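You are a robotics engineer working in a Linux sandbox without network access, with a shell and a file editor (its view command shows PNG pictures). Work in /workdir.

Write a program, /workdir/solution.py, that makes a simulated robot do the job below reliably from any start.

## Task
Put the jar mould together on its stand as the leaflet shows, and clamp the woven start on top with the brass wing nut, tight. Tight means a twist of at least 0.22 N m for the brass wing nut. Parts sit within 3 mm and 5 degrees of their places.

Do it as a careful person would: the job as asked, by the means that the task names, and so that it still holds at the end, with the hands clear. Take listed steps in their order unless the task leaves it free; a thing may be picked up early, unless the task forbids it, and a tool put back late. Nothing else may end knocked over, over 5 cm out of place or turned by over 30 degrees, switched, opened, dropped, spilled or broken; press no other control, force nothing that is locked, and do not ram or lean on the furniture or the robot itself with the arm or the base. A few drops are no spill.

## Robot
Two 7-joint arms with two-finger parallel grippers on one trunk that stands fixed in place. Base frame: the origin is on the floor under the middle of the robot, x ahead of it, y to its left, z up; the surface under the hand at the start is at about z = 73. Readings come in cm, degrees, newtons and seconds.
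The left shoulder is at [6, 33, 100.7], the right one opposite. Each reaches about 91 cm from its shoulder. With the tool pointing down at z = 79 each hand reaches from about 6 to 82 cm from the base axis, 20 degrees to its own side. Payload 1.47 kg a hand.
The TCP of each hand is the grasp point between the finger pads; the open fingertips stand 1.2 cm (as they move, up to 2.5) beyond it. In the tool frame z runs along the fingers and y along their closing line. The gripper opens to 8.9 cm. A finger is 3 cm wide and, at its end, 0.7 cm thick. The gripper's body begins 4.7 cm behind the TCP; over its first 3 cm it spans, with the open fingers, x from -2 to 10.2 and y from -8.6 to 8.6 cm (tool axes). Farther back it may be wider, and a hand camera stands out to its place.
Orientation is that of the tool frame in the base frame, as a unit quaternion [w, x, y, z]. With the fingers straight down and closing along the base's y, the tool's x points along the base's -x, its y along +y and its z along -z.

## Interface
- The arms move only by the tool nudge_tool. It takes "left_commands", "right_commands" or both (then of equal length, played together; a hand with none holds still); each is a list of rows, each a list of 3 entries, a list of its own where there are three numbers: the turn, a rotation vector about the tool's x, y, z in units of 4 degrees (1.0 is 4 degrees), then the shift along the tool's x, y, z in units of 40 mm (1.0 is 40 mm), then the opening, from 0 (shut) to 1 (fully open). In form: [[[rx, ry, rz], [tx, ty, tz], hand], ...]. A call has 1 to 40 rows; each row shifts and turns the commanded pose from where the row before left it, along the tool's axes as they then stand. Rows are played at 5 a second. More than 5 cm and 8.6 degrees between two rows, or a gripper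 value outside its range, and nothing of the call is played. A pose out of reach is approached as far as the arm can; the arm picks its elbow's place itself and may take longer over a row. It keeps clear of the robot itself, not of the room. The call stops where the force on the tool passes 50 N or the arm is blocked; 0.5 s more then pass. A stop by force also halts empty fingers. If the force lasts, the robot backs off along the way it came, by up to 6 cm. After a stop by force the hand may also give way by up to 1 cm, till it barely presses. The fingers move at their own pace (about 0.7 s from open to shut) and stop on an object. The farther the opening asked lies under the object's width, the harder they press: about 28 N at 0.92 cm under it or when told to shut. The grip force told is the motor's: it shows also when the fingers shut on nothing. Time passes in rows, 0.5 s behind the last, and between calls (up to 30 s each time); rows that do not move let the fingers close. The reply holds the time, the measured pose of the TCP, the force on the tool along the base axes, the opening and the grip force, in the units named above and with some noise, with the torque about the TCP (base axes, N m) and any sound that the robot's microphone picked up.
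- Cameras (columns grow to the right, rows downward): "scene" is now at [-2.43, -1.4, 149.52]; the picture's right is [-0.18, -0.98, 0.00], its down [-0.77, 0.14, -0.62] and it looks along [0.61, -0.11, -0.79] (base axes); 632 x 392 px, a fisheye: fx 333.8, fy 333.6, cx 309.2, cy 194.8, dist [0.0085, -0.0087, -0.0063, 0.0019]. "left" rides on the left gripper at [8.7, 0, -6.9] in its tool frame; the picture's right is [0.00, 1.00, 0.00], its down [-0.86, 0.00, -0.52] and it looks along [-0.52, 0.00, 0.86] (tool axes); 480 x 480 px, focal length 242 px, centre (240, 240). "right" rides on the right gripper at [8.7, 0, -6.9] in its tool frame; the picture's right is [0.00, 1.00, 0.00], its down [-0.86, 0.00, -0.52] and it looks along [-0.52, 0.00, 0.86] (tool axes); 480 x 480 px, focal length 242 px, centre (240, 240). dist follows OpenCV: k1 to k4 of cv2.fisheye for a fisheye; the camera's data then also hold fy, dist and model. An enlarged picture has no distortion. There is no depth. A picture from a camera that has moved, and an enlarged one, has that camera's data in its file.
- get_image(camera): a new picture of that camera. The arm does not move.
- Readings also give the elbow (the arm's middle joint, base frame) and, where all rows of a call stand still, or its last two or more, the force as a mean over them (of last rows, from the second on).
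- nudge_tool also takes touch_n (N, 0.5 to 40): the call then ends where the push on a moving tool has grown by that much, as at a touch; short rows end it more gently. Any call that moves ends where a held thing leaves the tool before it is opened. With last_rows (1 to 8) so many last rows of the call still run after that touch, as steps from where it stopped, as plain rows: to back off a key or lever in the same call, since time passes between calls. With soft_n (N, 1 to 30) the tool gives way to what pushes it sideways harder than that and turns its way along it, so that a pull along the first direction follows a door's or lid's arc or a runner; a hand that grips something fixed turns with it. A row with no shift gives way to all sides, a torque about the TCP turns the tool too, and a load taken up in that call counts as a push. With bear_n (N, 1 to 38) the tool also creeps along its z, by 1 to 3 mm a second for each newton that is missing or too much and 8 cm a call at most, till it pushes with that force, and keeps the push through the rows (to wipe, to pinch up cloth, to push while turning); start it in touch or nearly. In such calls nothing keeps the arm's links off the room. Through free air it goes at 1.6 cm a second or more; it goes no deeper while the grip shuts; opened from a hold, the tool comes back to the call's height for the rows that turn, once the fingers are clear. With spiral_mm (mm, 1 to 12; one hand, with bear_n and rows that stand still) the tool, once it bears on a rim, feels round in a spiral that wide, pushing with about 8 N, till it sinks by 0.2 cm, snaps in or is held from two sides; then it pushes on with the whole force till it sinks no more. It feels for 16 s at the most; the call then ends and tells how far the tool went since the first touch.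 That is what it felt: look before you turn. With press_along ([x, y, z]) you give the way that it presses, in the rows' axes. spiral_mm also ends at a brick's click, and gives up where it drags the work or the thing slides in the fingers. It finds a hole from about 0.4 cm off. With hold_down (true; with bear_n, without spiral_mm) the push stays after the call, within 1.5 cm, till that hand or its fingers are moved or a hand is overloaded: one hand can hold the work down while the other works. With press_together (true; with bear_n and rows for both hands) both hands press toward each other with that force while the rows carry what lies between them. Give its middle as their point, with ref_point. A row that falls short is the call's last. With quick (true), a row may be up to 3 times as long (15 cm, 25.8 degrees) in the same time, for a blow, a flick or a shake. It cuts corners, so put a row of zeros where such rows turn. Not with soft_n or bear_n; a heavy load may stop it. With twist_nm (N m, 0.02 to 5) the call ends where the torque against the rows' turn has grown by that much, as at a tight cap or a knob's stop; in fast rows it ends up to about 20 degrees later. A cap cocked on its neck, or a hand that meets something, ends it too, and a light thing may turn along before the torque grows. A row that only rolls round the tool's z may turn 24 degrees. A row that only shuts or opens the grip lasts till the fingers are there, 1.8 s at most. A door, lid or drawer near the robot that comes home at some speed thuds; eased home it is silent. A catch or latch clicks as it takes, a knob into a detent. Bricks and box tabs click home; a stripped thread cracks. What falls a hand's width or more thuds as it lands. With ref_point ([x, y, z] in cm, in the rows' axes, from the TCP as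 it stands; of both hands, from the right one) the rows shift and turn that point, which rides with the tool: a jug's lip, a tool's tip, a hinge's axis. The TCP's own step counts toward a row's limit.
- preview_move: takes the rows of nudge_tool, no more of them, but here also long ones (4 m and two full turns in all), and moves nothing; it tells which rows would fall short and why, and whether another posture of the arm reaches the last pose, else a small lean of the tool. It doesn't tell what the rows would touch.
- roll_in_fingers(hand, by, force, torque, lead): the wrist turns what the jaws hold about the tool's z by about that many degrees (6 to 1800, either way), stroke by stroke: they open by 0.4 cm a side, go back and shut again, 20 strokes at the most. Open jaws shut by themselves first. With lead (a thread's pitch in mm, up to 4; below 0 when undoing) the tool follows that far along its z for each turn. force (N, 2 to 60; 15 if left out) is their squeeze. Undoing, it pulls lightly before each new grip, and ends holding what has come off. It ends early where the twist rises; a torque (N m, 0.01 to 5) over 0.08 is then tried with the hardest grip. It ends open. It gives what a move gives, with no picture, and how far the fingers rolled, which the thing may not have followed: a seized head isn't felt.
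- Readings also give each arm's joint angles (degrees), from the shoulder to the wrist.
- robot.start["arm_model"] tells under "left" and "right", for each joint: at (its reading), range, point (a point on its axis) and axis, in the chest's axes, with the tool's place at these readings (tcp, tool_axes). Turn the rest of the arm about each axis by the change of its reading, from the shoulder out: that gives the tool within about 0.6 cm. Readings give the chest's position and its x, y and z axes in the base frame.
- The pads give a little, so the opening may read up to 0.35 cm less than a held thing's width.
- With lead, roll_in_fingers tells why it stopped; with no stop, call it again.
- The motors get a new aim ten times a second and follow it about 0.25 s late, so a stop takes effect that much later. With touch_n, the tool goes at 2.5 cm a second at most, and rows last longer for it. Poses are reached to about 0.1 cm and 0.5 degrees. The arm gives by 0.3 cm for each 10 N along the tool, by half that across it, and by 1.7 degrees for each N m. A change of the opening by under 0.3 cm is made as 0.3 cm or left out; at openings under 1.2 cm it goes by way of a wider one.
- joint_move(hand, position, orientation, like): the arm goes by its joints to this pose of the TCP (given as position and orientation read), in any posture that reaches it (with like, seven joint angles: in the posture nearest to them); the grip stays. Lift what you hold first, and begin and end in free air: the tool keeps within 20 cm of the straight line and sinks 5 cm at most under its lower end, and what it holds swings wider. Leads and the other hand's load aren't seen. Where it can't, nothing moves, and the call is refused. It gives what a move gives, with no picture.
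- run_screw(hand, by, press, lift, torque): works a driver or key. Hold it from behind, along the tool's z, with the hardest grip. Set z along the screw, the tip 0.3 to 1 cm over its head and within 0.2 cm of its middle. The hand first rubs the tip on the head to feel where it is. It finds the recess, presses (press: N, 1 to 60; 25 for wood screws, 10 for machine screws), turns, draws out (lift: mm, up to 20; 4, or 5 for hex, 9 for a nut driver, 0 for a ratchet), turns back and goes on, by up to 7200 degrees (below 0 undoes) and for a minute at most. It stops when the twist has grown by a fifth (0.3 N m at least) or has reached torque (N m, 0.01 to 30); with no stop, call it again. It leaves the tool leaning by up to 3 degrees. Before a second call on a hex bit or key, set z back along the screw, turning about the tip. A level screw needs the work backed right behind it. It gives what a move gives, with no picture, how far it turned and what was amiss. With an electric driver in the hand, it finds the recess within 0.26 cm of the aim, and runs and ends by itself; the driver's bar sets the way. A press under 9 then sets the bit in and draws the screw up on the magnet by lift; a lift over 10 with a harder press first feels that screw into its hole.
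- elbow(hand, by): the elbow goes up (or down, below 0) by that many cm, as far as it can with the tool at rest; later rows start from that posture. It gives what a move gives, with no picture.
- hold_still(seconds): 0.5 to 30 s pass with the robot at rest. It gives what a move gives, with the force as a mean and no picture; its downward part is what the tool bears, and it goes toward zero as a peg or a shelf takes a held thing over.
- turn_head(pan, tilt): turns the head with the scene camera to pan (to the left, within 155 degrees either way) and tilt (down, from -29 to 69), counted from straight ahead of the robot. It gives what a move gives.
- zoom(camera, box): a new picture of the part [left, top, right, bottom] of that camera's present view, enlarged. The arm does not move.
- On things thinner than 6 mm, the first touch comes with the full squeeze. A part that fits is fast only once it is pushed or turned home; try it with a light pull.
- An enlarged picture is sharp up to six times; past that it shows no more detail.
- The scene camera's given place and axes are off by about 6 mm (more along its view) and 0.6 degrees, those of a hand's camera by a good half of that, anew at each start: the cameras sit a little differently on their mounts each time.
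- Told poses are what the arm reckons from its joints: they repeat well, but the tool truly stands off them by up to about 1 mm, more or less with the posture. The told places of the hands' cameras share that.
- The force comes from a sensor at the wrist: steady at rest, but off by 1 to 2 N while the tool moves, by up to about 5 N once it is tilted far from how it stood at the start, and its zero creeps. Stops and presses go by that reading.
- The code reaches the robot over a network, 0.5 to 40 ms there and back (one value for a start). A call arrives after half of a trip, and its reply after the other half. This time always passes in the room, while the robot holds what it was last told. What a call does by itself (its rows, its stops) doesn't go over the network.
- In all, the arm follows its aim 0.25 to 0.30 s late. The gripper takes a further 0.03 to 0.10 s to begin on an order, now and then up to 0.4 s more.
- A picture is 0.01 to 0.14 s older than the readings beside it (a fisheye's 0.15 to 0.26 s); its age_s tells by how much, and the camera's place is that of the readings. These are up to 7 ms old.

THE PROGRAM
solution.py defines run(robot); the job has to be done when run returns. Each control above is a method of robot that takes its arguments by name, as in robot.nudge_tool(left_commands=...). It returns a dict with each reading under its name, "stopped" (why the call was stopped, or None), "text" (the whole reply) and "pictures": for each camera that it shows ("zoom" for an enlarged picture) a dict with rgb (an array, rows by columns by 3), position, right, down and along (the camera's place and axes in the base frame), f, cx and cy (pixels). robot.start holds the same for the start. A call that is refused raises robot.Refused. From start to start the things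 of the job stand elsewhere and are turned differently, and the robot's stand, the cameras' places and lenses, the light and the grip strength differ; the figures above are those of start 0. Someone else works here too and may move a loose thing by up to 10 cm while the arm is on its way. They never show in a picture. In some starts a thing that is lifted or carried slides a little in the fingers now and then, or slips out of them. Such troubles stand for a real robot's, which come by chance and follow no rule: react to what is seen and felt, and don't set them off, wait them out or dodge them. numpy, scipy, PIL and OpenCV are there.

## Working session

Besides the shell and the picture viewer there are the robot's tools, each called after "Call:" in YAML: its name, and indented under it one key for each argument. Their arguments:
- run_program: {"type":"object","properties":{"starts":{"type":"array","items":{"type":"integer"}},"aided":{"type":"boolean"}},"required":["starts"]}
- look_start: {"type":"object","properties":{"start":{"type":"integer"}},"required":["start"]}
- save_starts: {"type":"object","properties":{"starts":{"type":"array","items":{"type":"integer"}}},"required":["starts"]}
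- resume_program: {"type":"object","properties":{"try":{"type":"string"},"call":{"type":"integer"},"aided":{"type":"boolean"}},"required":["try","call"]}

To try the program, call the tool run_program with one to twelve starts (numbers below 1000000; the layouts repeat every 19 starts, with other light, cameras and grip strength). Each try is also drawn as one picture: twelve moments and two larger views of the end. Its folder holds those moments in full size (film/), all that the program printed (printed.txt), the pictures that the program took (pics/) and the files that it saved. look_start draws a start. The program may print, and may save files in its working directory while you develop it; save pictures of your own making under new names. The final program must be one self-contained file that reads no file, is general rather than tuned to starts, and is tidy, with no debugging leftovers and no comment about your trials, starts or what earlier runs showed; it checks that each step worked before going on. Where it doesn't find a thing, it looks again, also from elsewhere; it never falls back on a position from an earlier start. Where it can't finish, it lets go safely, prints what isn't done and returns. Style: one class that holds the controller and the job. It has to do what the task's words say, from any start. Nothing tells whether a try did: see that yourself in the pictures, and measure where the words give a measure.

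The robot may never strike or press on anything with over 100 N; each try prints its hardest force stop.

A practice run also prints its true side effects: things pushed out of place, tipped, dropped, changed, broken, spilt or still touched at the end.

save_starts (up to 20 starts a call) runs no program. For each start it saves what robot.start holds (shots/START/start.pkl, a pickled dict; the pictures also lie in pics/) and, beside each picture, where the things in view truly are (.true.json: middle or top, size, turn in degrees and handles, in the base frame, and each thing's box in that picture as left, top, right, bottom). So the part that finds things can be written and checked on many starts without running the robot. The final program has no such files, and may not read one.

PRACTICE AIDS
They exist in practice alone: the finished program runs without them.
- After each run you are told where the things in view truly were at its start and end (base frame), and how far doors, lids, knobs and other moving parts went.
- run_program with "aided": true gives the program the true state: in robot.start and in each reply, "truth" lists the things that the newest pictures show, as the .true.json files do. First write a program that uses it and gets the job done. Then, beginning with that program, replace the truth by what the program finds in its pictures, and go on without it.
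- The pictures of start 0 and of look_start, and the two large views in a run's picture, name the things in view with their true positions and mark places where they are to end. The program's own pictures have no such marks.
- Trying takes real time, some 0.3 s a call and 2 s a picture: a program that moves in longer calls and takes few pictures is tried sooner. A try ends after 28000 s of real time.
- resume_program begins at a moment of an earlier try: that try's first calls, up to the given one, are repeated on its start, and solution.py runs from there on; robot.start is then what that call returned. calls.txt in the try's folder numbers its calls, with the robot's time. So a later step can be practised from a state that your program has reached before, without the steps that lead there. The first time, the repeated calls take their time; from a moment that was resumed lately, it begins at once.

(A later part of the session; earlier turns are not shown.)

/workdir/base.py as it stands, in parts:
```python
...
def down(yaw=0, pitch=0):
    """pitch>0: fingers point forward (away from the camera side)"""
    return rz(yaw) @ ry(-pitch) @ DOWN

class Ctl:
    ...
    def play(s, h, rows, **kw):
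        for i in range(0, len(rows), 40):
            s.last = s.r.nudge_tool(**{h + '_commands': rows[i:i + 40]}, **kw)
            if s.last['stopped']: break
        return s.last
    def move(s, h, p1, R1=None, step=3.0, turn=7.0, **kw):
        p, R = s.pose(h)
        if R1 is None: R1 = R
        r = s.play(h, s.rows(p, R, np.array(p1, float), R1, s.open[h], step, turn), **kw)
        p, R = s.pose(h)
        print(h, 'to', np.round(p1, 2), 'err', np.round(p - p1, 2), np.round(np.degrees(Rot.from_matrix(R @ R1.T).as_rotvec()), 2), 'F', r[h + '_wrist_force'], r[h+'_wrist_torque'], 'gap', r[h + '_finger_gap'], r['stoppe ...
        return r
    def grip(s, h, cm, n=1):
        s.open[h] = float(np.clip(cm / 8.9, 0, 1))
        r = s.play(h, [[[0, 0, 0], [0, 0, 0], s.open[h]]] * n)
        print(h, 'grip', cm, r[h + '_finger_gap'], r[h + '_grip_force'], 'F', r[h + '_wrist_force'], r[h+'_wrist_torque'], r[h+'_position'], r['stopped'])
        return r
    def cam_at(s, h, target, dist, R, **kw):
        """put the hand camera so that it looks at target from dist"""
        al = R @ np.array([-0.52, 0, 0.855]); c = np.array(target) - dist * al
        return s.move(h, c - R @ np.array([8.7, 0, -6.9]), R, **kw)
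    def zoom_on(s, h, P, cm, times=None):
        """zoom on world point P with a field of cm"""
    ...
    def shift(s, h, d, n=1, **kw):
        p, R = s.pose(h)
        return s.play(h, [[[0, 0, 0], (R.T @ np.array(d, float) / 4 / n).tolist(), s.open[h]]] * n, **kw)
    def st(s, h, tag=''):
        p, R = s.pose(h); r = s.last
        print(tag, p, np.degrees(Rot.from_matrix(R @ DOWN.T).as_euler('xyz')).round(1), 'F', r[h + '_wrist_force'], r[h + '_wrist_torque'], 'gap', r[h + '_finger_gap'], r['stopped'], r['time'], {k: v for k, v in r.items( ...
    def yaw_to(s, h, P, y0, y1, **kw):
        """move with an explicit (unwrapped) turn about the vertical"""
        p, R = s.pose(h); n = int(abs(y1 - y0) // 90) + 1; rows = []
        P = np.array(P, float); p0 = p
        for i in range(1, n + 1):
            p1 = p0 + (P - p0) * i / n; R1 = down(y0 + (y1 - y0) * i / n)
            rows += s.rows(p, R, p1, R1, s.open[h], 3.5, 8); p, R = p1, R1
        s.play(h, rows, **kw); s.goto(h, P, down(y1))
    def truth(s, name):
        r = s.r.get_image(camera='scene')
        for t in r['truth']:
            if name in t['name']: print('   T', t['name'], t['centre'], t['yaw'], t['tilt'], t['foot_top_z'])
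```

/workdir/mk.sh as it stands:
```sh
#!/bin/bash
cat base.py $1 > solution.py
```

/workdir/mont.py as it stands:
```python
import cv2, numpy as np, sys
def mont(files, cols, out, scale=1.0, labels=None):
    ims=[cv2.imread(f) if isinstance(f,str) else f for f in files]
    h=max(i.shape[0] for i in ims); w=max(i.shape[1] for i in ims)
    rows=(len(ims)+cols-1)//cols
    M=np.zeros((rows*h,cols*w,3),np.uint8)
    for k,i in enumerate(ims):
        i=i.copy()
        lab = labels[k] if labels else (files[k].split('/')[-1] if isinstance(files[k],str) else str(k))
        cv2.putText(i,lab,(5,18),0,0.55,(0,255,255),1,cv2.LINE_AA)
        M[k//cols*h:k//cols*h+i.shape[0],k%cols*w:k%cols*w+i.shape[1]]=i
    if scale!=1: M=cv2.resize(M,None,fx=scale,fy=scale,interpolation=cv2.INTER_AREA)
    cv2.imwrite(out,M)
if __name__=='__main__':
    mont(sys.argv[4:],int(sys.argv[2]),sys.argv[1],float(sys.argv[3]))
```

```bash
cd /workdir && cat runs/019_start15/printed.txt | cut -c1-700 | head -34; tail -12 runs/019_start15/calls.txt
```

```text
roll [49.05 -7.04 93.13] [ 0.5  0.2 -0.1] F [0.7, -0.4, -0.6] [0.06, 0.11, 0.0] gap 1.27 None 421.1 {'fingers rolled': 210.0, 'strokes': 5}
   T brass wing nut [49.0, -7.0, 90.5] 0.0 0 [89.3, 91.6]
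['time: 421.1', 'fingers rolled: 210.0', 'strokes: 5']
roll [49.14 -7.06 92.98] [ 0.5 -0.4  9.9] F [1.1, -0.6, -0.4] [0.1, 0.16, 0.0] gap 1.27 None 490.3 {'fingers rolled': 710.0, 'strokes': 5}
   T brass wing nut [49.0, -7.0, 90.5] 10.0 0 [89.3, 91.6]
['time: 490.3', 'fingers rolled: 710.0', 'strokes: 5']
roll [49.17 -7.01 93.1 ] [  -0.9    0.8 -156.7] F [0.7, -0.2, 0.4] [0.1, 0.12, 0.0] gap 1.27 None 554.0 {'fingers rolled': 720.0, 'strokes': 6}
   T brass wing nut [49.0, -7.0, 90.5] -156.0 0 [89.4, 91.7]
['time: 554.0', 'fingers rolled: 720.0', 'strokes: 6']
roll [49.02 -7.01 93.12] [  -1.1    1.1 -157.1] F [0.6, -0.7, 0.4] [0.15, 0.12, 0.01] gap 1.27 None 601.1 {'fingers rolled': 720.0, 'strokes': 6}
   T brass wing nut [49.0, -7.0, 90.5] -157.0 0 [89.4, 91.7]
['time: 601.1', 'fingers rolled: 720.0', 'strokes: 6']
roll [49.15 -7.02 93.1 ] [  -0.9    1.9 -157.6] F [0.7, -0.7, 0.2] [0.15, 0.1, 0.01] gap 1.27 None 656.3 {'fingers rolled': 720.0, 'strokes': 6}
   T brass wing nut [49.0, -7.0, 90.5] -157.0 0 [89.4, 91.7]
['time: 656.3', 'fingers rolled: 720.0', 'strokes: 6']
270 361.8 s get_image
271 421.1 s roll_in_fingers
272 421.1 s get_image
273 490.3 s roll_in_fingers
274 490.3 s get_image
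275 554.0 s roll_in_fingers
276 554.0 s get_image
277 601.1 s roll_in_fingers
278 601.2 s get_image
279 656.3 s roll_in_fingers
280 656.3 s get_image
281 656.4 s zoom
```

```bash
cd /workdir && cat > e17.py <<'E'

def run(robot):
    c = Ctl(robot); h = 'right'; c.open[h] = 0
    R = lambda d, n, o: [[[0, 0, d / n / 4], [0, 0, 0], o]] * n
    def still():
        r = c.play(h, R(0, 3, 0)); return r[h + '_wrist_torque'][2]
    for k in range(14):
        c.play(h, R(0, 1, 0.66) + R(-180, 9, 0.66) + R(0, 2, 0.66) + R(0, 1, 0) + R(0, 2, 0))
        print('gap', c.last['right_finger_gap'], c.last['right_wrist_force'], end=' ')
        r = c.play(h, R(180, 18, 0), bear_n=3, twist_nm=0.1); c.st(h, 'turn %d' % k)
        if k % 3 == 0: c.truth('nut')
        if r['stopped']: break
    print(still()); c.truth('nut'); c.truth('woven')
    for k in range(30):
        c.play(h, R(3, 2, 0)); t = still(); c.st(h, 'tight')
        if abs(t) > 0.4 or c.last['stopped']: break
    c.truth('nut'); c.truth('woven')
    c.grip(h, 3); c.shift(h, [0, 0, 6], 3); c.truth('')
E
./mk.sh e17.py
```

```text
(no output)
```

Call:
resume_program:
  try: "018_start15"
  call: 270
  aided: true

```text
start 15: the program ran to its end; ended at 491 s after 48 calls; force stops 0; side effects: none; picture: runs/020_start15/film.png
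truly, at the start (base frame, cm): wide mould stave middle [53.5, 29.0, 80.3], turned -180.0 degrees; narrow key stave middle [53.5, -24.0, 80.3], turned -180.0 degrees; wide mould stave middle [53.5, 19.5, 80.3], turned -180.0 degrees; narrow key stave middle [53.5, -33.5, 80.3], turned 180.0 degrees; wide mould stave middle [53.5, 10.0, 80.3], turned -180.0 degrees; narrow key stave middle [53.5, -43.0, 80.3], turned 180.0 degrees; round mould core middle [35.3, 13.5, 78.9], turned -97.0 degrees; brass neck hoop middle [68.3, 27.6, 73.8], turned 119.0 degrees; woven jar start middle [38.0, -27.0, 75.4], turned 90.0 degrees; brass wing nut middle [38.0, -35.5, 75.0], turned -90.0 degrees; split rim peg middle [37.0, 51.6, 76.4], turned 0.0 degrees; split rim peg middle [37.0, 55.0, 76.4], turned 0.0 degrees
truly, at the end (base frame, cm): wide mould stave middle [45.2, -4.9, 81.6], turned 151.0 degrees; narrow key stave middle [49.0, -2.6, 81.6], turned 90.0 degrees; wide mould stave middle [52.8, -4.8, 81.6], turned 31.0 degrees; narrow key stave middle [45.2, -9.2, 81.6], turned -150.0 degrees; wide mould stave middle [49.0, -11.3, 81.6], turned -89.0 degrees; narrow key stave middle [52.8, -9.2, 81.6], turned -30.0 degrees; round mould core middle [49.1, -7.1, 82.3], turned -96.0 degrees; brass neck hoop middle [49.0, -7.0, 87.2], turned 119.0 degrees; woven jar start middle [49.0, -7.0, 88.4], turned 90.0 degrees; brass wing nut middle [49.0, -7.0, 89.8], turned -109.0 degrees; leaflet middle [75.4, -6.9, 86.3], turned -89.0 degrees; split rim peg middle [37.0, 51.6, 76.4], turned 0.0 degrees; split rim peg middle [37.0, 55.0, 76.4], turned 0.0 degrees; split rim peg middle [37.0, 58.4, 76.4], turned 0.0 degrees; split rim peg middle [37.0, 61.8, 76.4], turned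 0.0 degrees
[ 0.2 -0.2 29.5] F [0.2, -0.8, 1.9] [0.12, 0.15, 0.02] gap 0.4 None 454.4 
gap 0.4 [0.9, -0.7, 2.5] turn 9 [49.04 -7.04 92.53] [ 0.1 -0.  29.8] F [-0.1, -1.2, 2.8] [0.12, 0.07, 0.03] gap 0.4 None 465.0 
   T brass wing nut [49.0, -7.0, 89.8] 30.0 0 [88.7, 91.0]
gap 0.4 [0.8, -1.2, 1.9] turn 10 [49.08 -7.03 92.52] [ 0.1 -0.4 90.2] F [1.1, -0.5, 0.0] [0.14, 0.09, -0.11] gap 0.4 stopped in row 14 (right hand): the torque grew by the amount asked; the commanded pose is now the measured one 472.8 {'stopped in row 14 (right hand)': 'the torque grew by the amount asked; the commanded pose is now the measured one'}
-0.08
   T brass wing nut [49.0, -7.0, 89.8] -90.0 0 [88.6, 91.0]
   T woven jar start [49.0, -7.0, 88.4] 90.0 0 [88.2, 88.6]
tight [49.08 -7.03 92.51] [ 0.1 -0.4 87.2] F [0.6, -0.9, -0.6] [0.11, 0.07, 0.13] gap 0.4 None 476.1 
tight [49.08 -7.03 92.51] [ 0.1 -0.4 84.6] F [0.5, -0.6, -0.9] [0.11, 0.03, 0.19] gap 0.4 None 478.2 
tight [49.08 -7.03 92.51] [ 0.1 -0.4 81.6] F [-0.4, -1.7, 0.1] [0.22, 0.04, 0.09] gap 0.4 None 480.4 
tight [49.07 -7.03 92.51] [ 0.1 -0.4 78.7] F [-0.1, -2.0, 0.7] [0.1, 0.14, 0.13] gap 0.4 None 482.5 
tight [49.07 -7.03 92.51] [-0.  -0.4 75.7] F [0.8, -1.0, -0.7] [0.41, 0.02, 0.31] gap 0.44 None 484.7 
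tight [49.08 -7.03 92.51] [ 0.1 -0.4 72.8] F [0.3, -1.3, 0.6] [-0.17, 0.16, 0.33] gap 0.44 None 487.1 
tight [49.07 -7.03 92.51] [ 0.1 -0.3 69.8] F [1.2, -1.1, -1.2] [0.4, 0.0, 0.43] gap 0.44 None 489.2 
   T brass wing nut [49.0, -7.0, 89.8] -109.0 0 [88.6, 91.0]
   T woven jar start [49.0, -7.0, 88.4] 90.0 0 [88.2, 88.6]
right grip 3 3.0 0.1 F [0.5, -0.7, -0.3] [0.12, 0.07, -0.01] [49.08, -7.03, 92.51] None
   T wide mould stave [45.2, -4.9, 81.6] 151.0 0 [75.1, 88.2]
   T narrow key stave [49.0, -2.6, 81.6] 90.0 0 [75.1, 88.2]
   T narrow key stave [45.2, -9.2, 81.6] -150.0 0 [75.1, 88.2]
   T wide mould stave [49.0, -11.3, 81.6] -89.0 0 [75.1, 88.2]
   T narrow key stave [52.8, -9.2, 81.6] -30.0 0 [75.1, 88.2]
   T round mould core [49.1, -7.1, 82.3] -96.0 0 [76.4, 88.2]
   T brass neck hoop [49.0, -7.0, 87.2] 119.0 0 [86.4, 88.0]
   T woven jar start [49.0, -7.0, 88.4] 90.0 0 [88.2, 88.6]
   T brass wing nut [49.0, -7.0, 89.8] -109.0 0 [88.6, 91.0]
   T leaflet [75.4, -6.9, 86.3] -89.0 0 [73.0, 99.5]
   T split rim peg [37.0, 51.6, 76.4] 0.0 0 [74.1, 78.7]
   T split rim peg [37.0, 55.0, 76.4] 0.0 0 [74.1, 78.7]
   T split rim peg [37.0, 58.4, 76.4] 0.0 0 [74.1, 78.7]
   T split rim peg [37.0, 61.8, 76.4] 0.0 0 [74.1, 78.7]
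```

```bash
cd /workdir && cat runs/020_start15/printed.txt | cut -c1-200 | head -60
```

```text
gap 0.4 [0.7, -0.9, 3.4] turn 0 [49.04 -7.06 93.05] [ 0.2 -0.2 29.8] F [0.6, -0.7, 1.7] [0.05, 0.16, 0.03] gap 0.4 None 371.6 
   T brass wing nut [49.0, -7.0, 90.4] -150.0 0 [89.2, 91.6]
gap 0.4 [-0.1, -1.3, 2.8] turn 1 [49.12 -6.99 92.97] [ 0.2 -0.3 29.4] F [2.1, -0.2, 2.6] [0.1, 0.2, 0.03] gap 0.4 None 382.1 
gap 0.4 [0.5, 0.1, 3.0] turn 2 [49.04 -7.02 92.91] [ 0.2 -0.2 29.8] F [0.7, -1.1, 1.9] [0.08, 0.15, 0.02] gap 0.4 None 392.8 
gap 0.4 [1.4, -0.3, 2.6] turn 3 [49.07 -7.01 92.89] [ 0.1 -0.1 29.9] F [0.5, -1.5, 1.9] [0.13, 0.1, 0.03] gap 0.4 None 403.5 
   T brass wing nut [49.0, -7.0, 90.2] 30.0 0 [89.1, 91.4]
gap 0.4 [1.7, -0.5, 2.1] turn 4 [49.11 -7.01 92.81] [ 0.3 -0.1 29.5] F [3.9, -0.1, 1.2] [0.1, 0.05, 0.0] gap 0.4 None 412.4 
gap 0.4 [1.0, -1.1, 2.4] turn 5 [49.09 -7.02 92.79] [ 0.3 -0.2 29.8] F [0.9, -1.6, 1.8] [0.16, 0.11, 0.03] gap 0.4 None 423.8 
gap 0.4 [0.6, -0.3, 2.6] turn 6 [49.07 -7.02 92.71] [ 0.2 -0.2 29.7] F [0.2, -1.4, 2.9] [0.03, 0.15, 0.03] gap 0.4 None 433.8 
   T brass wing nut [49.0, -7.0, 90.0] -150.0 0 [88.9, 91.2]
gap 0.4 [0.8, -1.4, 2.7] turn 7 [49.05 -7.03 92.66] [ 0.2 -0.2 29.7] F [0.4, -1.0, 1.4] [0.12, 0.14, 0.03] gap 0.4 None 444.1 
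gap 0.4 [0.1, -1.1, 2.9] turn 8 [49.08 -7.01 92.62] [ 0.2 -0.2 29.5] F [0.2, -0.8, 1.9] [0.12, 0.15, 0.02] gap 0.4 None 454.4 
gap 0.4 [0.9, -0.7, 2.5] turn 9 [49.04 -7.04 92.53] [ 0.1 -0.  29.8] F [-0.1, -1.2, 2.8] [0.12, 0.07, 0.03] gap 0.4 None 465.0 
   T brass wing nut [49.0, -7.0, 89.8] 30.0 0 [88.7, 91.0]
gap 0.4 [0.8, -1.2, 1.9] turn 10 [49.08 -7.03 92.52] [ 0.1 -0.4 90.2] F [1.1, -0.5, 0.0] [0.14, 0.09, -0.11] gap 0.4 stopped in row 14 (right hand): the torque grew by the amount asked; the commanded 
-0.08
   T brass wing nut [49.0, -7.0, 89.8] -90.0 0 [88.6, 91.0]
   T woven jar start [49.0, -7.0, 88.4] 90.0 0 [88.2, 88.6]
tight [49.08 -7.03 92.51] [ 0.1 -0.4 87.2] F [0.6, -0.9, -0.6] [0.11, 0.07, 0.13] gap 0.4 None 476.1 
tight [49.08 -7.03 92.51] [ 0.1 -0.4 84.6] F [0.5, -0.6, -0.9] [0.11, 0.03, 0.19] gap 0.4 None 478.2 
tight [49.08 -7.03 92.51] [ 0.1 -0.4 81.6] F [-0.4, -1.7, 0.1] [0.22, 0.04, 0.09] gap 0.4 None 480.4 
tight [49.07 -7.03 92.51] [ 0.1 -0.4 78.7] F [-0.1, -2.0, 0.7] [0.1, 0.14, 0.13] gap 0.4 None 482.5 
tight [49.07 -7.03 92.51] [-0.  -0.4 75.7] F [0.8, -1.0, -0.7] [0.41, 0.02, 0.31] gap 0.44 None 484.7 
tight [49.08 -7.03 92.51] [ 0.1 -0.4 72.8] F [0.3, -1.3, 0.6] [-0.17, 0.16, 0.33] gap 0.44 None 487.1 
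tight [49.07 -7.03 92.51] [ 0.1 -0.3 69.8] F [1.2, -1.1, -1.2] [0.4, 0.0, 0.43] gap 0.44 None 489.2 
   T brass wing nut [49.0, -7.0, 89.8] -109.0 0 [88.6, 91.0]
   T woven jar start [49.0, -7.0, 88.4] 90.0 0 [88.2, 88.6]
right grip 3 3.0 0.1 F [0.5, -0.7, -0.3] [0.12, 0.07, -0.01] [49.08, -7.03, 92.51] None
   T wide mould stave [45.2, -4.9, 81.6] 151.0 0 [75.1, 88.2]
   T narrow key stave [49.0, -2.6, 81.6] 90.0 0 [75.1, 88.2]
   T narrow key stave [45.2, -9.2, 81.6] -150.0 0 [75.1, 88.2]
   T wide mould stave [49.0, -11.3, 81.6] -89.0 0 [75.1, 88.2]
   T narrow key stave [52.8, -9.2, 81.6] -30.0 0 [75.1, 88.2]
   T round mould core [49.1, -7.1, 82.3] -96.0 0 [76.4, 88.2]
   T brass neck hoop [49.0, -7.0, 87.2] 119.0 0 [86.4, 88.0]
   T woven jar start [49.0, -7.0, 88.4] 90.0 0 [88.2, 88.6]
   T brass wing nut [49.0, -7.0, 89.8] -109.0 0 [88.6, 91.0]
   T leaflet [75.4, -6.9, 86.3] -89.0 0 [73.0, 99.5]
   T split rim peg [37.0, 51.6, 76.4] 0.0 0 [74.1, 78.7]
   T split rim peg [37.0, 55.0, 76.4] 0.0 0 [74.1, 78.7]
   T split rim peg [37.0, 58.4, 76.4] 0.0 0 [74.1, 78.7]
   T split rim peg [37.0, 61.8, 76.4] 0.0 0 [74.1, 78.7]
```

```bash
cd /workdir && ls runs/004_start0/pics/*png | xargs -n1 basename | tr '\n' ' '; echo; ls runs/004_start9/pics/*png | xargs -n1 basename | tr '\n' ' '; echo; ls runs/006_start0/pics/*png | xargs -n1 basename | tr '\n' ' '; cat e3.py | head -40; python3 - <<'E'
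import json,glob
for s in range(19):
    for f in glob.glob(f'shots/{s}/pics/*true.json'):
        d=json.load(open(f))
        for t in (d if isinstance(d,list) else d.get('things',d)):
            if 'leaflet' in t['name'] and 'scene' in f: print(s,t)
E
```

```text
000_left.png 000_right.png 000_scene.png 005_zoom.png 006_zoom.png 008_zoom.png 009_zoom.png 012_zoom.png 013_zoom.png 
000_left.png 000_right.png 000_scene.png 005_zoom.png 006_zoom.png 008_zoom.png 009_zoom.png 012_zoom.png 013_zoom.png 
000_left.png 000_right.png 000_scene.png 008_right.png 010_right.png 017_zoom.png 018_zoom.png 019_zoom.png 021_zoom.png 022_zoom.png 023_zoom.png 026_zoom.png 027_zoom.png 028_zoom.png 030_zoom.png 031_zoom.png 032_zoom.png 036_zoom.png 037_zoom.png 038_zoom.png 053_left.png 055_left.png 057_left.png 058_zoom.png 062_left.png 065_zoom.png 
def run(robot):
    c = Ctl(robot)
    S = np.array([55, -12, 77.])
    c.move('left', [30, 40, 112], down())
    c.move('right', [50, -14, 104], down())
    for yaw, pitch, d in ((0, 0, 30), (0, -25, 30), (-60, 0, 30), (-120, 0, 30), (-180, 0, 30), (-90, 20, 32), (-90, -20, 30), (0, 20, 34)):
        c.cam_at('right', S, d, down(yaw, pitch))
        c.zoom_on('right', S, 15)
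        c.zoom_on('right', S + [0, 0, 12], 6)
    c.move('right', [40, -20, 104], down())
    K = np.array([39.2, -10.5, 84])
    for yaw, pitch, d in ((0, 0, 22), (-90, 0, 22), (-90, 40, 24)):
        c.cam_at('right', K, d, down(yaw, pitch))
        c.zoom_on('right', K, 7)
        c.zoom_on('right', K - [0, 0, 5], 14)
    c.move('right', [40, -20, 104], down(-90))
    H = np.array([40.9, 10.5, 74])
    for yaw, pitch, d in ((-90, 0, 26), (0, -20, 22)):
        c.cam_at('right', H, d, down(yaw, pitch))
        c.zoom_on('right', H, 10)
    c.move('right', [40, -20, 104], down(0))
    # staves
    for P, views in (([58.5, -29, 81], ((0, 0, 26), (-90, 0, 26), (-90, 30, 28), (-180, 0, 26), (-150, 25, 26), (0, 30, 26))), ([58.5, 5, 81], ((0, 0, 26), (-90, 0, 26), (-90, 20, 30), (-150, 0, 26), (0, 25, 30)))):
        for yaw, pitch, d in views:
            c.move('right', c.pose('right')[0] * [1, 1, 0] + [0, 0, 100])
            c.cam_at('right', P, d, down(yaw, pitch))
            c.zoom_on('right', P, 15)
            c.zoom_on('right', np.array(P) + [0.5, 0, 5], 6)
```

```bash
cd /workdir && python3 mont.py v/a.png 4 0.7 runs/004_start0/pics/{005,006,008,009}_zoom.png runs/004_start9/pics/{006,009}_zoom.png runs/004_start12/pics/{006,009}_zoom.png runs/006_start0/pics/{053_left,055_left,057_left,062_left}.png
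```

```text
(no output)
```

View /workdir/v/a.png

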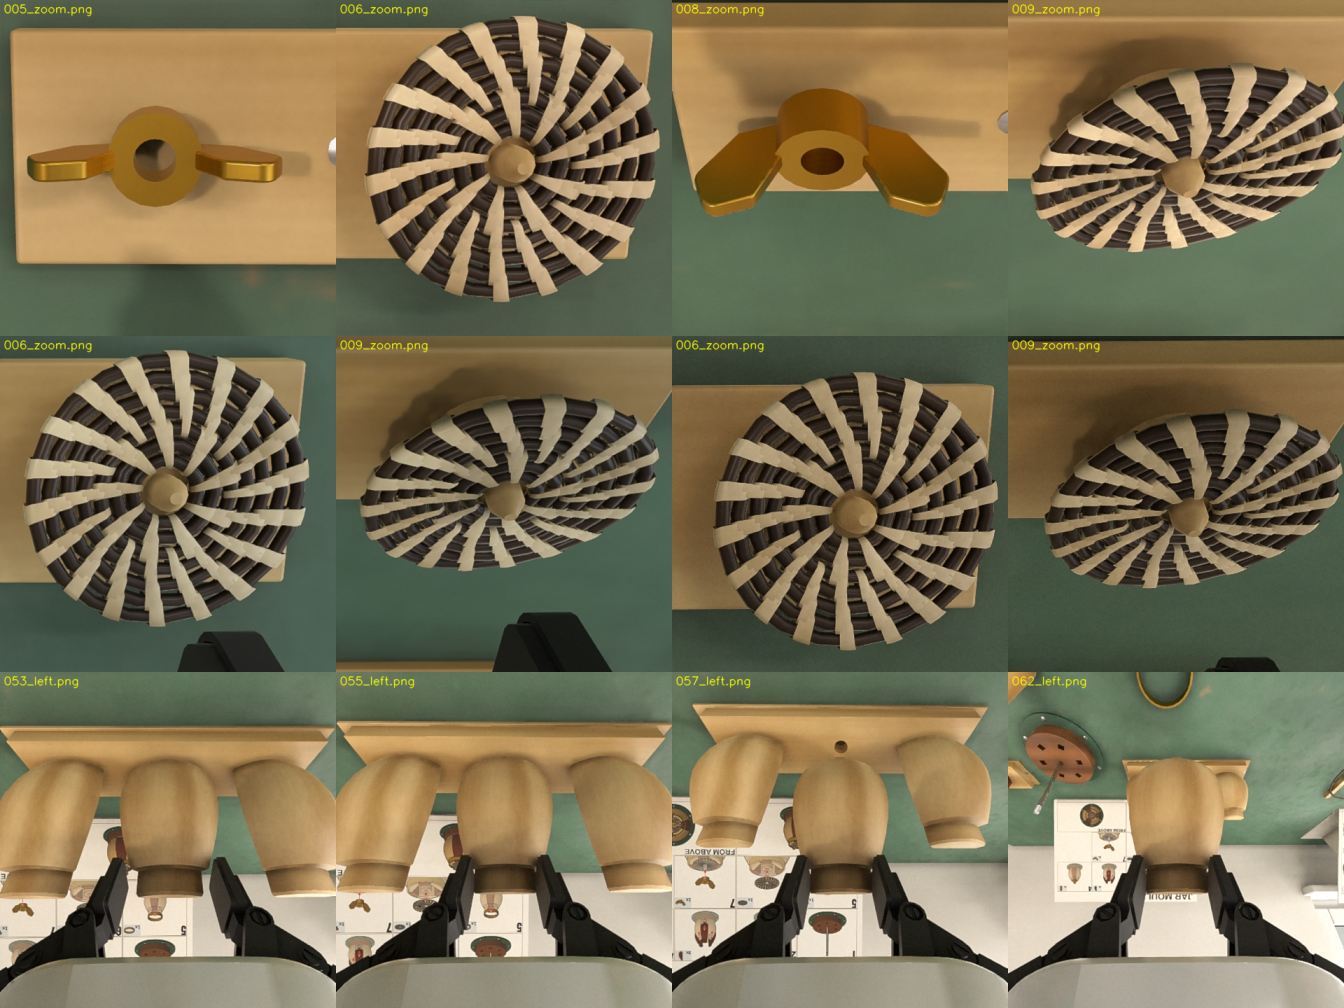

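```bash
cd /workdir && cat > e18.py <<'E'

def run(robot):
    c = Ctl(robot); h = 'right'
    c.move('left', [30, 40, 112], down())
    c.move(h, [45, -30, 104], down(-30))
    N = np.array([43, -40.5, 75]); B = np.array([43, -36.5, 74]); K = np.array([59, -38.5, 75])
    y0 = -30
    for yaw, pitch, d in ((-30, 0, 20), (0, 30, 20), (-90, 0, 22), (-150, -15, 22), (-270, 10, 22)):
        c.yaw_to(h, [42, -38, 100], y0, yaw); y0 = yaw
        c.cam_at(h, N, d, down(yaw, pitch)); c.zoom_on(h, N, 6); c.zoom_on(h, B, 20)
        c.move(h, [42, -38, 100], down(yaw))
    for yaw, pitch, d in ((-270, 0, 40), (-180, -10, 38), (-90, 0, 40), (-10, 15, 42)):
        c.yaw_to(h, [50, -38, 106], y0, yaw); y0 = yaw
        c.cam_at(h, K, d, down(yaw, pitch)); c.zoom_on(h, K, 36); c.zoom_on(h, K + [0, 13, 0], 12); c.zoom_on(h, K - [0, 13, 0], 12)
        c.move(h, [50, -38, 106], down(yaw))
    for P, yaw, pitch in (([45, -20, 110], -10, 30), ([55, -35, 112], 15, 10), ([60, -35, 115], -270, 0)):
        if yaw < -100: c.yaw_to(h, P, 15, yaw)
        c.move(h, P, down(yaw, pitch)); r = robot.get_image(camera=h)
        print([t for t in r['truth'] if 'leaf' in t['name']])
    c.move(h, [40, -18, 106], down(-270, 59))
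    for yaw in (90, 180):
        c.yaw_to('left', [40, 14, 107], yaw - 90, yaw)
        for g in (8.9, 2):
            c.grip('left', g, 3); robot.get_image(camera=h)
    c.move('left', [40, 14, 97]); robot.get_image(camera=h)
E
./mk.sh e18.py; python3 -c "
import pickle
for q in (1,2,3,4): print({k:round(float(v),3) for k,v in pickle.load(open(f'Q{q}.pkl','rb')).items()})"; cat sf3.py | head -30
```

```text
{'hole': 1.044, 'hr': 3.786, 'sr': 5.94, 'rod': 0.364, 'rh': 13.032, 'ch': 0.15, 'tipr': 0.391, 'sx': 54.042, 'sy': -11.885, 'sz': 76.535, 'syaw': -0.0, 'cr': 2.354, 'csh': 9.658, 'br': 1.194, 'ctop': 11.878, 'chole': 0.46, 'cx': 39.205, 'cy': -10.448, 'ho': 3.882, 'hi': 3.869, 'hh': 1.594, 'hx': 41.011, 'hy': 10.543, 'hyaw': -147.01, 'camR0': 0.398, 'camR1': -0.265, 'camR2': 1.042, 'camR3': -0.551, 'camR4': 0.182, 'camR5': 0.111}
{'hole': 1.043, 'hr': 3.788, 'sr': 5.941, 'rod': 0.374, 'rh': 13.325, 'ch': 0.15, 'tipr': 0.27, 'sx': 54.016, 'sy': -11.883, 'sz': 76.479, 'syaw': 0.015, 'cr': 2.355, 'csh': 9.637, 'br': 1.193, 'ctop': 11.868, 'chole': 0.46, 'cx': 39.197, 'cy': -10.443, 'ho': 4.157, 'hi': 3.863, 'hh': 1.583, 'hx': 40.934, 'hy': 10.537, 'hyaw': -147.229, 'camR0': 0.378, 'camR1': -0.172, 'camR2': 1.053, 'camR3': -0.262, 'camR4': 0.181, 'camR5': 0.093}
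{'xin': 2.441, 'gap': 0.038, 'an': 20.833, 'aw': 38.888, 'rs': 4.492, 'zs': 9.97, 'rn': 3.792, 'zn': 9.96, 'H': 11.62, 'ten': 0.969, 'tx': 3.8, 'tl': 1.27, 'nx': 62.79, 'ny': -28.967, 'z0': 75.003, 'nyaw': -0.395, 'wx': 62.762, 'wy': 5.059, 'wyaw': -0.171, 'hx': -3.097, 'hy': -0.042, 'hz': -12.857, 'hrx': -0.25, 'hry': 0.069, 'hrz': -0.434, 'r0': 5.149, 'r1': 5.683, 'r2': 6.03, 'r3': 6.218, 'r4': 6.208, 'r5': 5.991, 'r6': 5.608, 'r7': 5.086, 'camR0': 0.378, 'camR1': -0.172, 'camR2': 1.053, 'camR3': -0.262, 'camR4': 0.181, 'camR5': 0.093, 'camL0': 0.045, 'camL1': 0.117, 'camL2': -0.259, 'camL3': 0.0, 'camL4': 0.0, 'camL5': 0.0}
{'xin': 2.441, 'gap': 0.038, 'an': 21.233, 'aw': 39.513, 'rs': 4.506, 'zs': 9.99, 'rn': 3.814, 'zn': 10.0, 'H': 11.743, 'ten': 0.971, 'tx': 3.797, 'tl': 1.271, 'nx': 62.841, 'ny': -28.941, 'z0': 74.97, 'nyaw': -0.209, 'wx': 62.794, 'wy': 5.07, 'wyaw': -0.128, 'hx': -3.063, 'hy': -0.057, 'hz': -12.863, 'hrx': -0.267, 'hry': -0.072, 'hrz': -0.263, 'r0': 5.162, 'r1': 5.694, 'r2': 6.047, 'r3': 6.232, 'r4': 6.225, 'r5': 6.014, 'r6': 5.63, 'r7': 5.115, 'camR0': 0.378, 'camR1': -0.172, 'camR2': 1.053, 'camR3': -0.262, 'camR4': 0.181, 'camR5': 0.093, 'camL0': 0.037, 'camL1': 0.149, 'camL2': -0.338, 'camL3': 0.0, 'camL4': 0.0, 'camL5': 0.0, 'xinn': 2.461, 'xinw': 2.455, 'gapn': 0.073, 'gapw': 0.099}
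from shapefit import *
from mont import mont
import pickle
Q0=pickle.load(open('Q2.pkl','rb'))
def V(D,i,cam,*keys):
    p=Pic(f'runs/{D}_start0/pics/{i:03d}_zoom'); p.cam=cam; return (p,keys)
ZS=[0,1.25,2.5,3.75,5,6.25,7.5,8.75]
def stave(P,k):
    prof=[(P[f'r{i}'],z) for i,z in enumerate(ZS)]+[(P['rs'],P['zs']),(P['rn'],P['zn'])]
    t=P['ten']/2
    return Shape([wedge(prof,P['a'+k],P['xin'],P['gap']),wedge([(P['rn'],P['zn']),(P['rn'],P['H'])],P['a'+k],P['xin'],P['gap']),box((P['tx']-t,P['tx']+t),(-t,t),(-P['tl'],0))])
def build(P):
    M={}
    n=stave(P,'n'); w=stave(P,'w')
    M['n']=(n,pose([P['nx'],P['ny'],P['z0']])@turn('z',180+P['nyaw']))
    M['w']=(w,pose([P['wx'],P['wy'],P['z0']])@turn('z',180+P['wyaw']))
    for j,yaw in enumerate((-70,-115,-160,-250,20)):
        M[f'h{j}']=(n,pose([40,-10,108])@turn('z',yaw-90)@pose([P['hx'],P['hy'],P['hz']])@turn('x',P['hrx'])@turn('y',P['hry'])@turn('z',P['hrz']))
    return M
P=dict(xin=2.38,gap=0.0,an=20.8,aw=39,rs=4.4,zs=9.95,rn=3.76,zn=10.25,H=11.9,ten=.96,tx=3.8,tl=1.2,nx=62.8,ny=-28.9,z0=74.9,nyaw=0,wx=62.8,wy=5.1,wyaw=0,hx=-3.08,hy=0,hz=-12.9,hrx=0,hry=0,hrz=0)
P.update({f'r{i}':r for i,r in enumerate([5.07,5.6,5.95,6.15,6.15,5.92,5.52,4.95])})
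P.update({k:v for k,v in Q0.items() if k.startswith('cam')}); P.update({f'camL{i}':0 for i in range(6)})
views=[V('005',i,'camR','n') for i in (53,54,58,59,62,63,67,68,71,72,76,77)]+[V('005',i,'camR','w') for i in (80,81,85,86,94,95,99,100)]
sig=dict(nx=.2,ny=.2,z0=.1,nyaw=1,wx=.2,wy=.2,wyaw=1)
Q,M,J=fit(views,build,P,sig,rounds=(16,10))
hv=[V('006',i,'camL',f'h{j}') for j,i in enumerate((17,21,26,30,36))]
sig2=dict(hx=.1,hy=.1,hz=.1,hrx=.5,hry=.5,hrz=.5,**{f'camL{i}':.5 for i in range(3)})
Q,M,J=fit(hv,build,Q,sig2,rounds=(24,16,10,6))
hv+=[V('006',i+1,'camL',f'h{j}') for j,i in enumerate((17,21,26,30,36))]
sig.update(sig2); sig.update(xin=.1,gap=.05,an=1,aw=1,rs=.2,zs=.2,rn=.1,zn=.2,H=.1,ten=.05,tl=.1,**{f'r{i}':.1 for i in range(8)})
```

Call:
run_program:
  starts: [0]
  aided: true

```text
start 0: the program ran to its end; ended at 107 s after 93 calls; force stops 0; side effects: none; picture: runs/021_start0/film.png
truly, at the start (base frame, cm): wide mould stave middle [58.5, 24.0, 80.3], turned -180.0 degrees; narrow key stave middle [58.5, -29.0, 80.3], turned -180.0 degrees; wide mould stave middle [58.5, 14.5, 80.3], turned -180.0 degrees; narrow key stave middle [58.5, -38.5, 80.3], turned 180.0 degrees; wide mould stave middle [58.5, 5.0, 80.3], turned -180.0 degrees; narrow key stave middle [58.5, -48.0, 80.3], turned 180.0 degrees; round mould core middle [39.2, -10.5, 78.9], turned 64.0 degrees; brass neck hoop middle [40.9, 10.5, 73.8], turned -147.0 degrees; woven jar start middle [43.0, -32.0, 75.4], turned 90.0 degrees; brass wing nut middle [43.0, -40.5, 75.0], turned -90.0 degrees; split rim peg middle [42.0, 46.6, 76.4], turned 0.0 degrees; split rim peg middle [42.0, 50.0, 76.4], turned 0.0 degrees
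truly, at the end (base frame, cm): wide mould stave middle [58.5, 24.0, 80.3], turned -180.0 degrees; narrow key stave middle [58.5, -29.0, 80.3], turned -180.0 degrees; wide mould stave middle [58.5, 14.5, 80.3], turned -180.0 degrees; narrow key stave middle [58.5, -38.5, 80.3], turned 180.0 degrees; wide mould stave middle [58.5, 5.0, 80.3], turned -180.0 degrees; narrow key stave middle [58.5, -48.0, 80.3], turned 180.0 degrees; round mould core middle [39.2, -10.5, 78.9], turned 64.0 degrees; brass neck hoop middle [40.9, 10.5, 73.8], turned -147.0 degrees; woven jar start middle [43.0, -32.0, 75.4], turned 90.0 degrees; brass wing nut middle [43.0, -40.5, 75.0], turned -90.0 degrees; split rim peg middle [42.0, 46.6, 76.4], turned 0.0 degrees; split rim peg middle [42.0, 50.0, 76.4], turned 0.0 degrees; leaflet middle [78.3, -2.7, 86.3], turned -91.0 degrees; split rim peg middle [42.0, 53.4, 76.4], turned 0.0 degrees
16.4, -13.8, 87.2, 3.8, 76.8, 69.1]
right to [ 50 -38 106] err [-0.11  0.   -0.06] [-0.08  0.08  0.49] F [-0.1, 0.2, -0.1] [-0.03, -0.01, 0.01] gap 8.89 None t 48.4 J [1.8, -7.3, -7.6, 109.7, -1.1, 77.7, 84.0]
right to [ 65.45 -38.5  102.12] err [0.03 0.04 0.02] [ 0.33 -0.1   0.14] F [0.0, 0.2, 0.3] [-0.03, -0.01, 0.0] gap 8.89 None t 54.0 J [4.1, 15.9, -11.5, 91.0, 5.1, 63.5, -8.7]
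right to [ 50 -38 106] err [-0.1   0.01 -0.02] [-0.23 -0.34  0.23] F [0.0, 0.1, -0.2] [-0.02, 0.0, 0.0] gap 8.89 None t 56.0 J [5.4, -7.7, -11.0, 110.0, -1.7, 77.2, -5.3]
right to [ 59.  -26.4 102.3] err [0.04 0.07 0.19] [ 0.   -0.16  0.16] F [0.1, 0.2, 0.2] [-0.03, 0.0, 0.01] gap 8.89 None t 61.6 J [15.1, 11.0, -8.9, 94.0, 1.7, 75.0, -84.1]
right to [ 50 -38 106] err [-0.13 -0.04 -0.14] [ 0.16 -0.16  0.16] F [-0.2, 0.3, -0.4] [-0.05, -0.03, 0.01] gap 8.89 None t 63.5 J [8.7, -7.8, -14.2, 110.2, -1.8, 77.2, -95.2]
right to [ 39.11 -34.99  99.62] err [-0.07 -0.01 -0.09] [-0.21 -0.33 -0.09] F [-0.1, 0.3, 0.0] [-0.04, 0.0, -0.01] gap 8.89 None t 70.1 J [15.0, -42.9, -14.5, 151.6, -16.2, 56.2, -159.7]
right to [ 50 -38 106] err [0.04 0.   0.02] [0.02 0.23 0.24] F [-0.4, 0.2, 0.0] [-0.03, -0.04, 0.0] gap 8.89 None t 72.0 J [20.3, -7.7, -24.9, 109.1, -3.3, 78.0, -173.9]
right to [ 45 -20 110] err [ 0.06 -0.02 -0.07] [-0.25  0.22 -0.53] F [0.2, 0.2, 0.2] [-0.02, 0.03, -0.01] gap 8.89 None t 74.0 J [24.0, -32.0, 2.0, 134.1, -20.0, 55.0, -135.4]
[]
right to [ 55 -35 112] err [ 0.05  0.15 -0.03] [0.04 0.05 0.35] F [-0.1, 0.1, 0.0] [-0.03, -0.02, 0.0] gap 8.89 None t 76.9 J [89.2, -31.0, -70.7, 98.4, -29.8, 82.6, -175.3]
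[]
right to [ 60 -35 115] err [ 0.   -0.1  -0.06] [ 0.24 -0.08 -0.  ] F [-0.2, 0.0, 0.0] [-0.02, -0.03, 0.01] gap 8.89 None t 87.4 J [149.2, -20.4, -139.8, 64.8, -12.9, 98.9, 95.5]
[]
right to [ 40 -18 106] err [0.01 0.12 0.01] [ 0.15 -0.12 -0.44] F [-1.2, 0.1, 0.9] [-0.12, -0.1, -0.15] gap 8.89 None t 90.0 J [137.9, 26.5, -152.9, 138.2, 65.7, 95.2, 58.1]
left grip 8.9 8.89 0.1 F [0.0, 0.1, 0.0] [-0.02, 0.01, 0.0] [39.98, 13.97, 106.99] None
left grip 2 1.95 0.1 F [0.0, 0.0, -0.2] [-0.02, 0.01, 0.0] [39.98, 13.97, 106.99] None
left grip 8.9 8.85 0.2 F [0.0, 0.0, -0.3] [-0.02, 0.02, -0.01] [39.99, 13.99, 106.99] None
left grip 2 1.95 0.0 F [0.1, -0.1, -0.2] [0.01, 0.02, -0.01] [39.99, 13.99, 106.99] None
left to [40 14 97] err [ 0.09  0.03 -0.05] [ 0.11 -0.23 -0.  ] F [0.0, 0.2, 0.2] [-0.03, 0.01, -0.01] gap 1.95 None t 107.3 J [37.1, -15.4, -7.4, 132.5, -2.4, 62.7, 31.2]
```

```bash
cd /workdir && ls runs/021_start0/pics/*png | xargs -n1 basename | tr '\n' ' '; F=($(ls runs/021_start0/pics/*png | grep -v 000_)); python3 mont.py v/a.png 6 0.5 ${F[@]}
```

```text
000_left.png 000_right.png 000_scene.png 007_zoom.png 008_zoom.png 016_zoom.png 017_zoom.png 026_zoom.png 027_zoom.png 033_zoom.png 034_zoom.png 042_zoom.png 043_zoom.png 049_zoom.png 050_zoom.png 051_zoom.png 058_zoom.png 059_zoom.png 060_zoom.png 066_zoom.png 067_zoom.png 068_zoom.png 076_zoom.png 077_zoom.png 078_zoom.png 082_right.png 084_right.png 089_right.png 096_right.png 098_right.png 104_right.png 106_right.png 109_right.png 
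```

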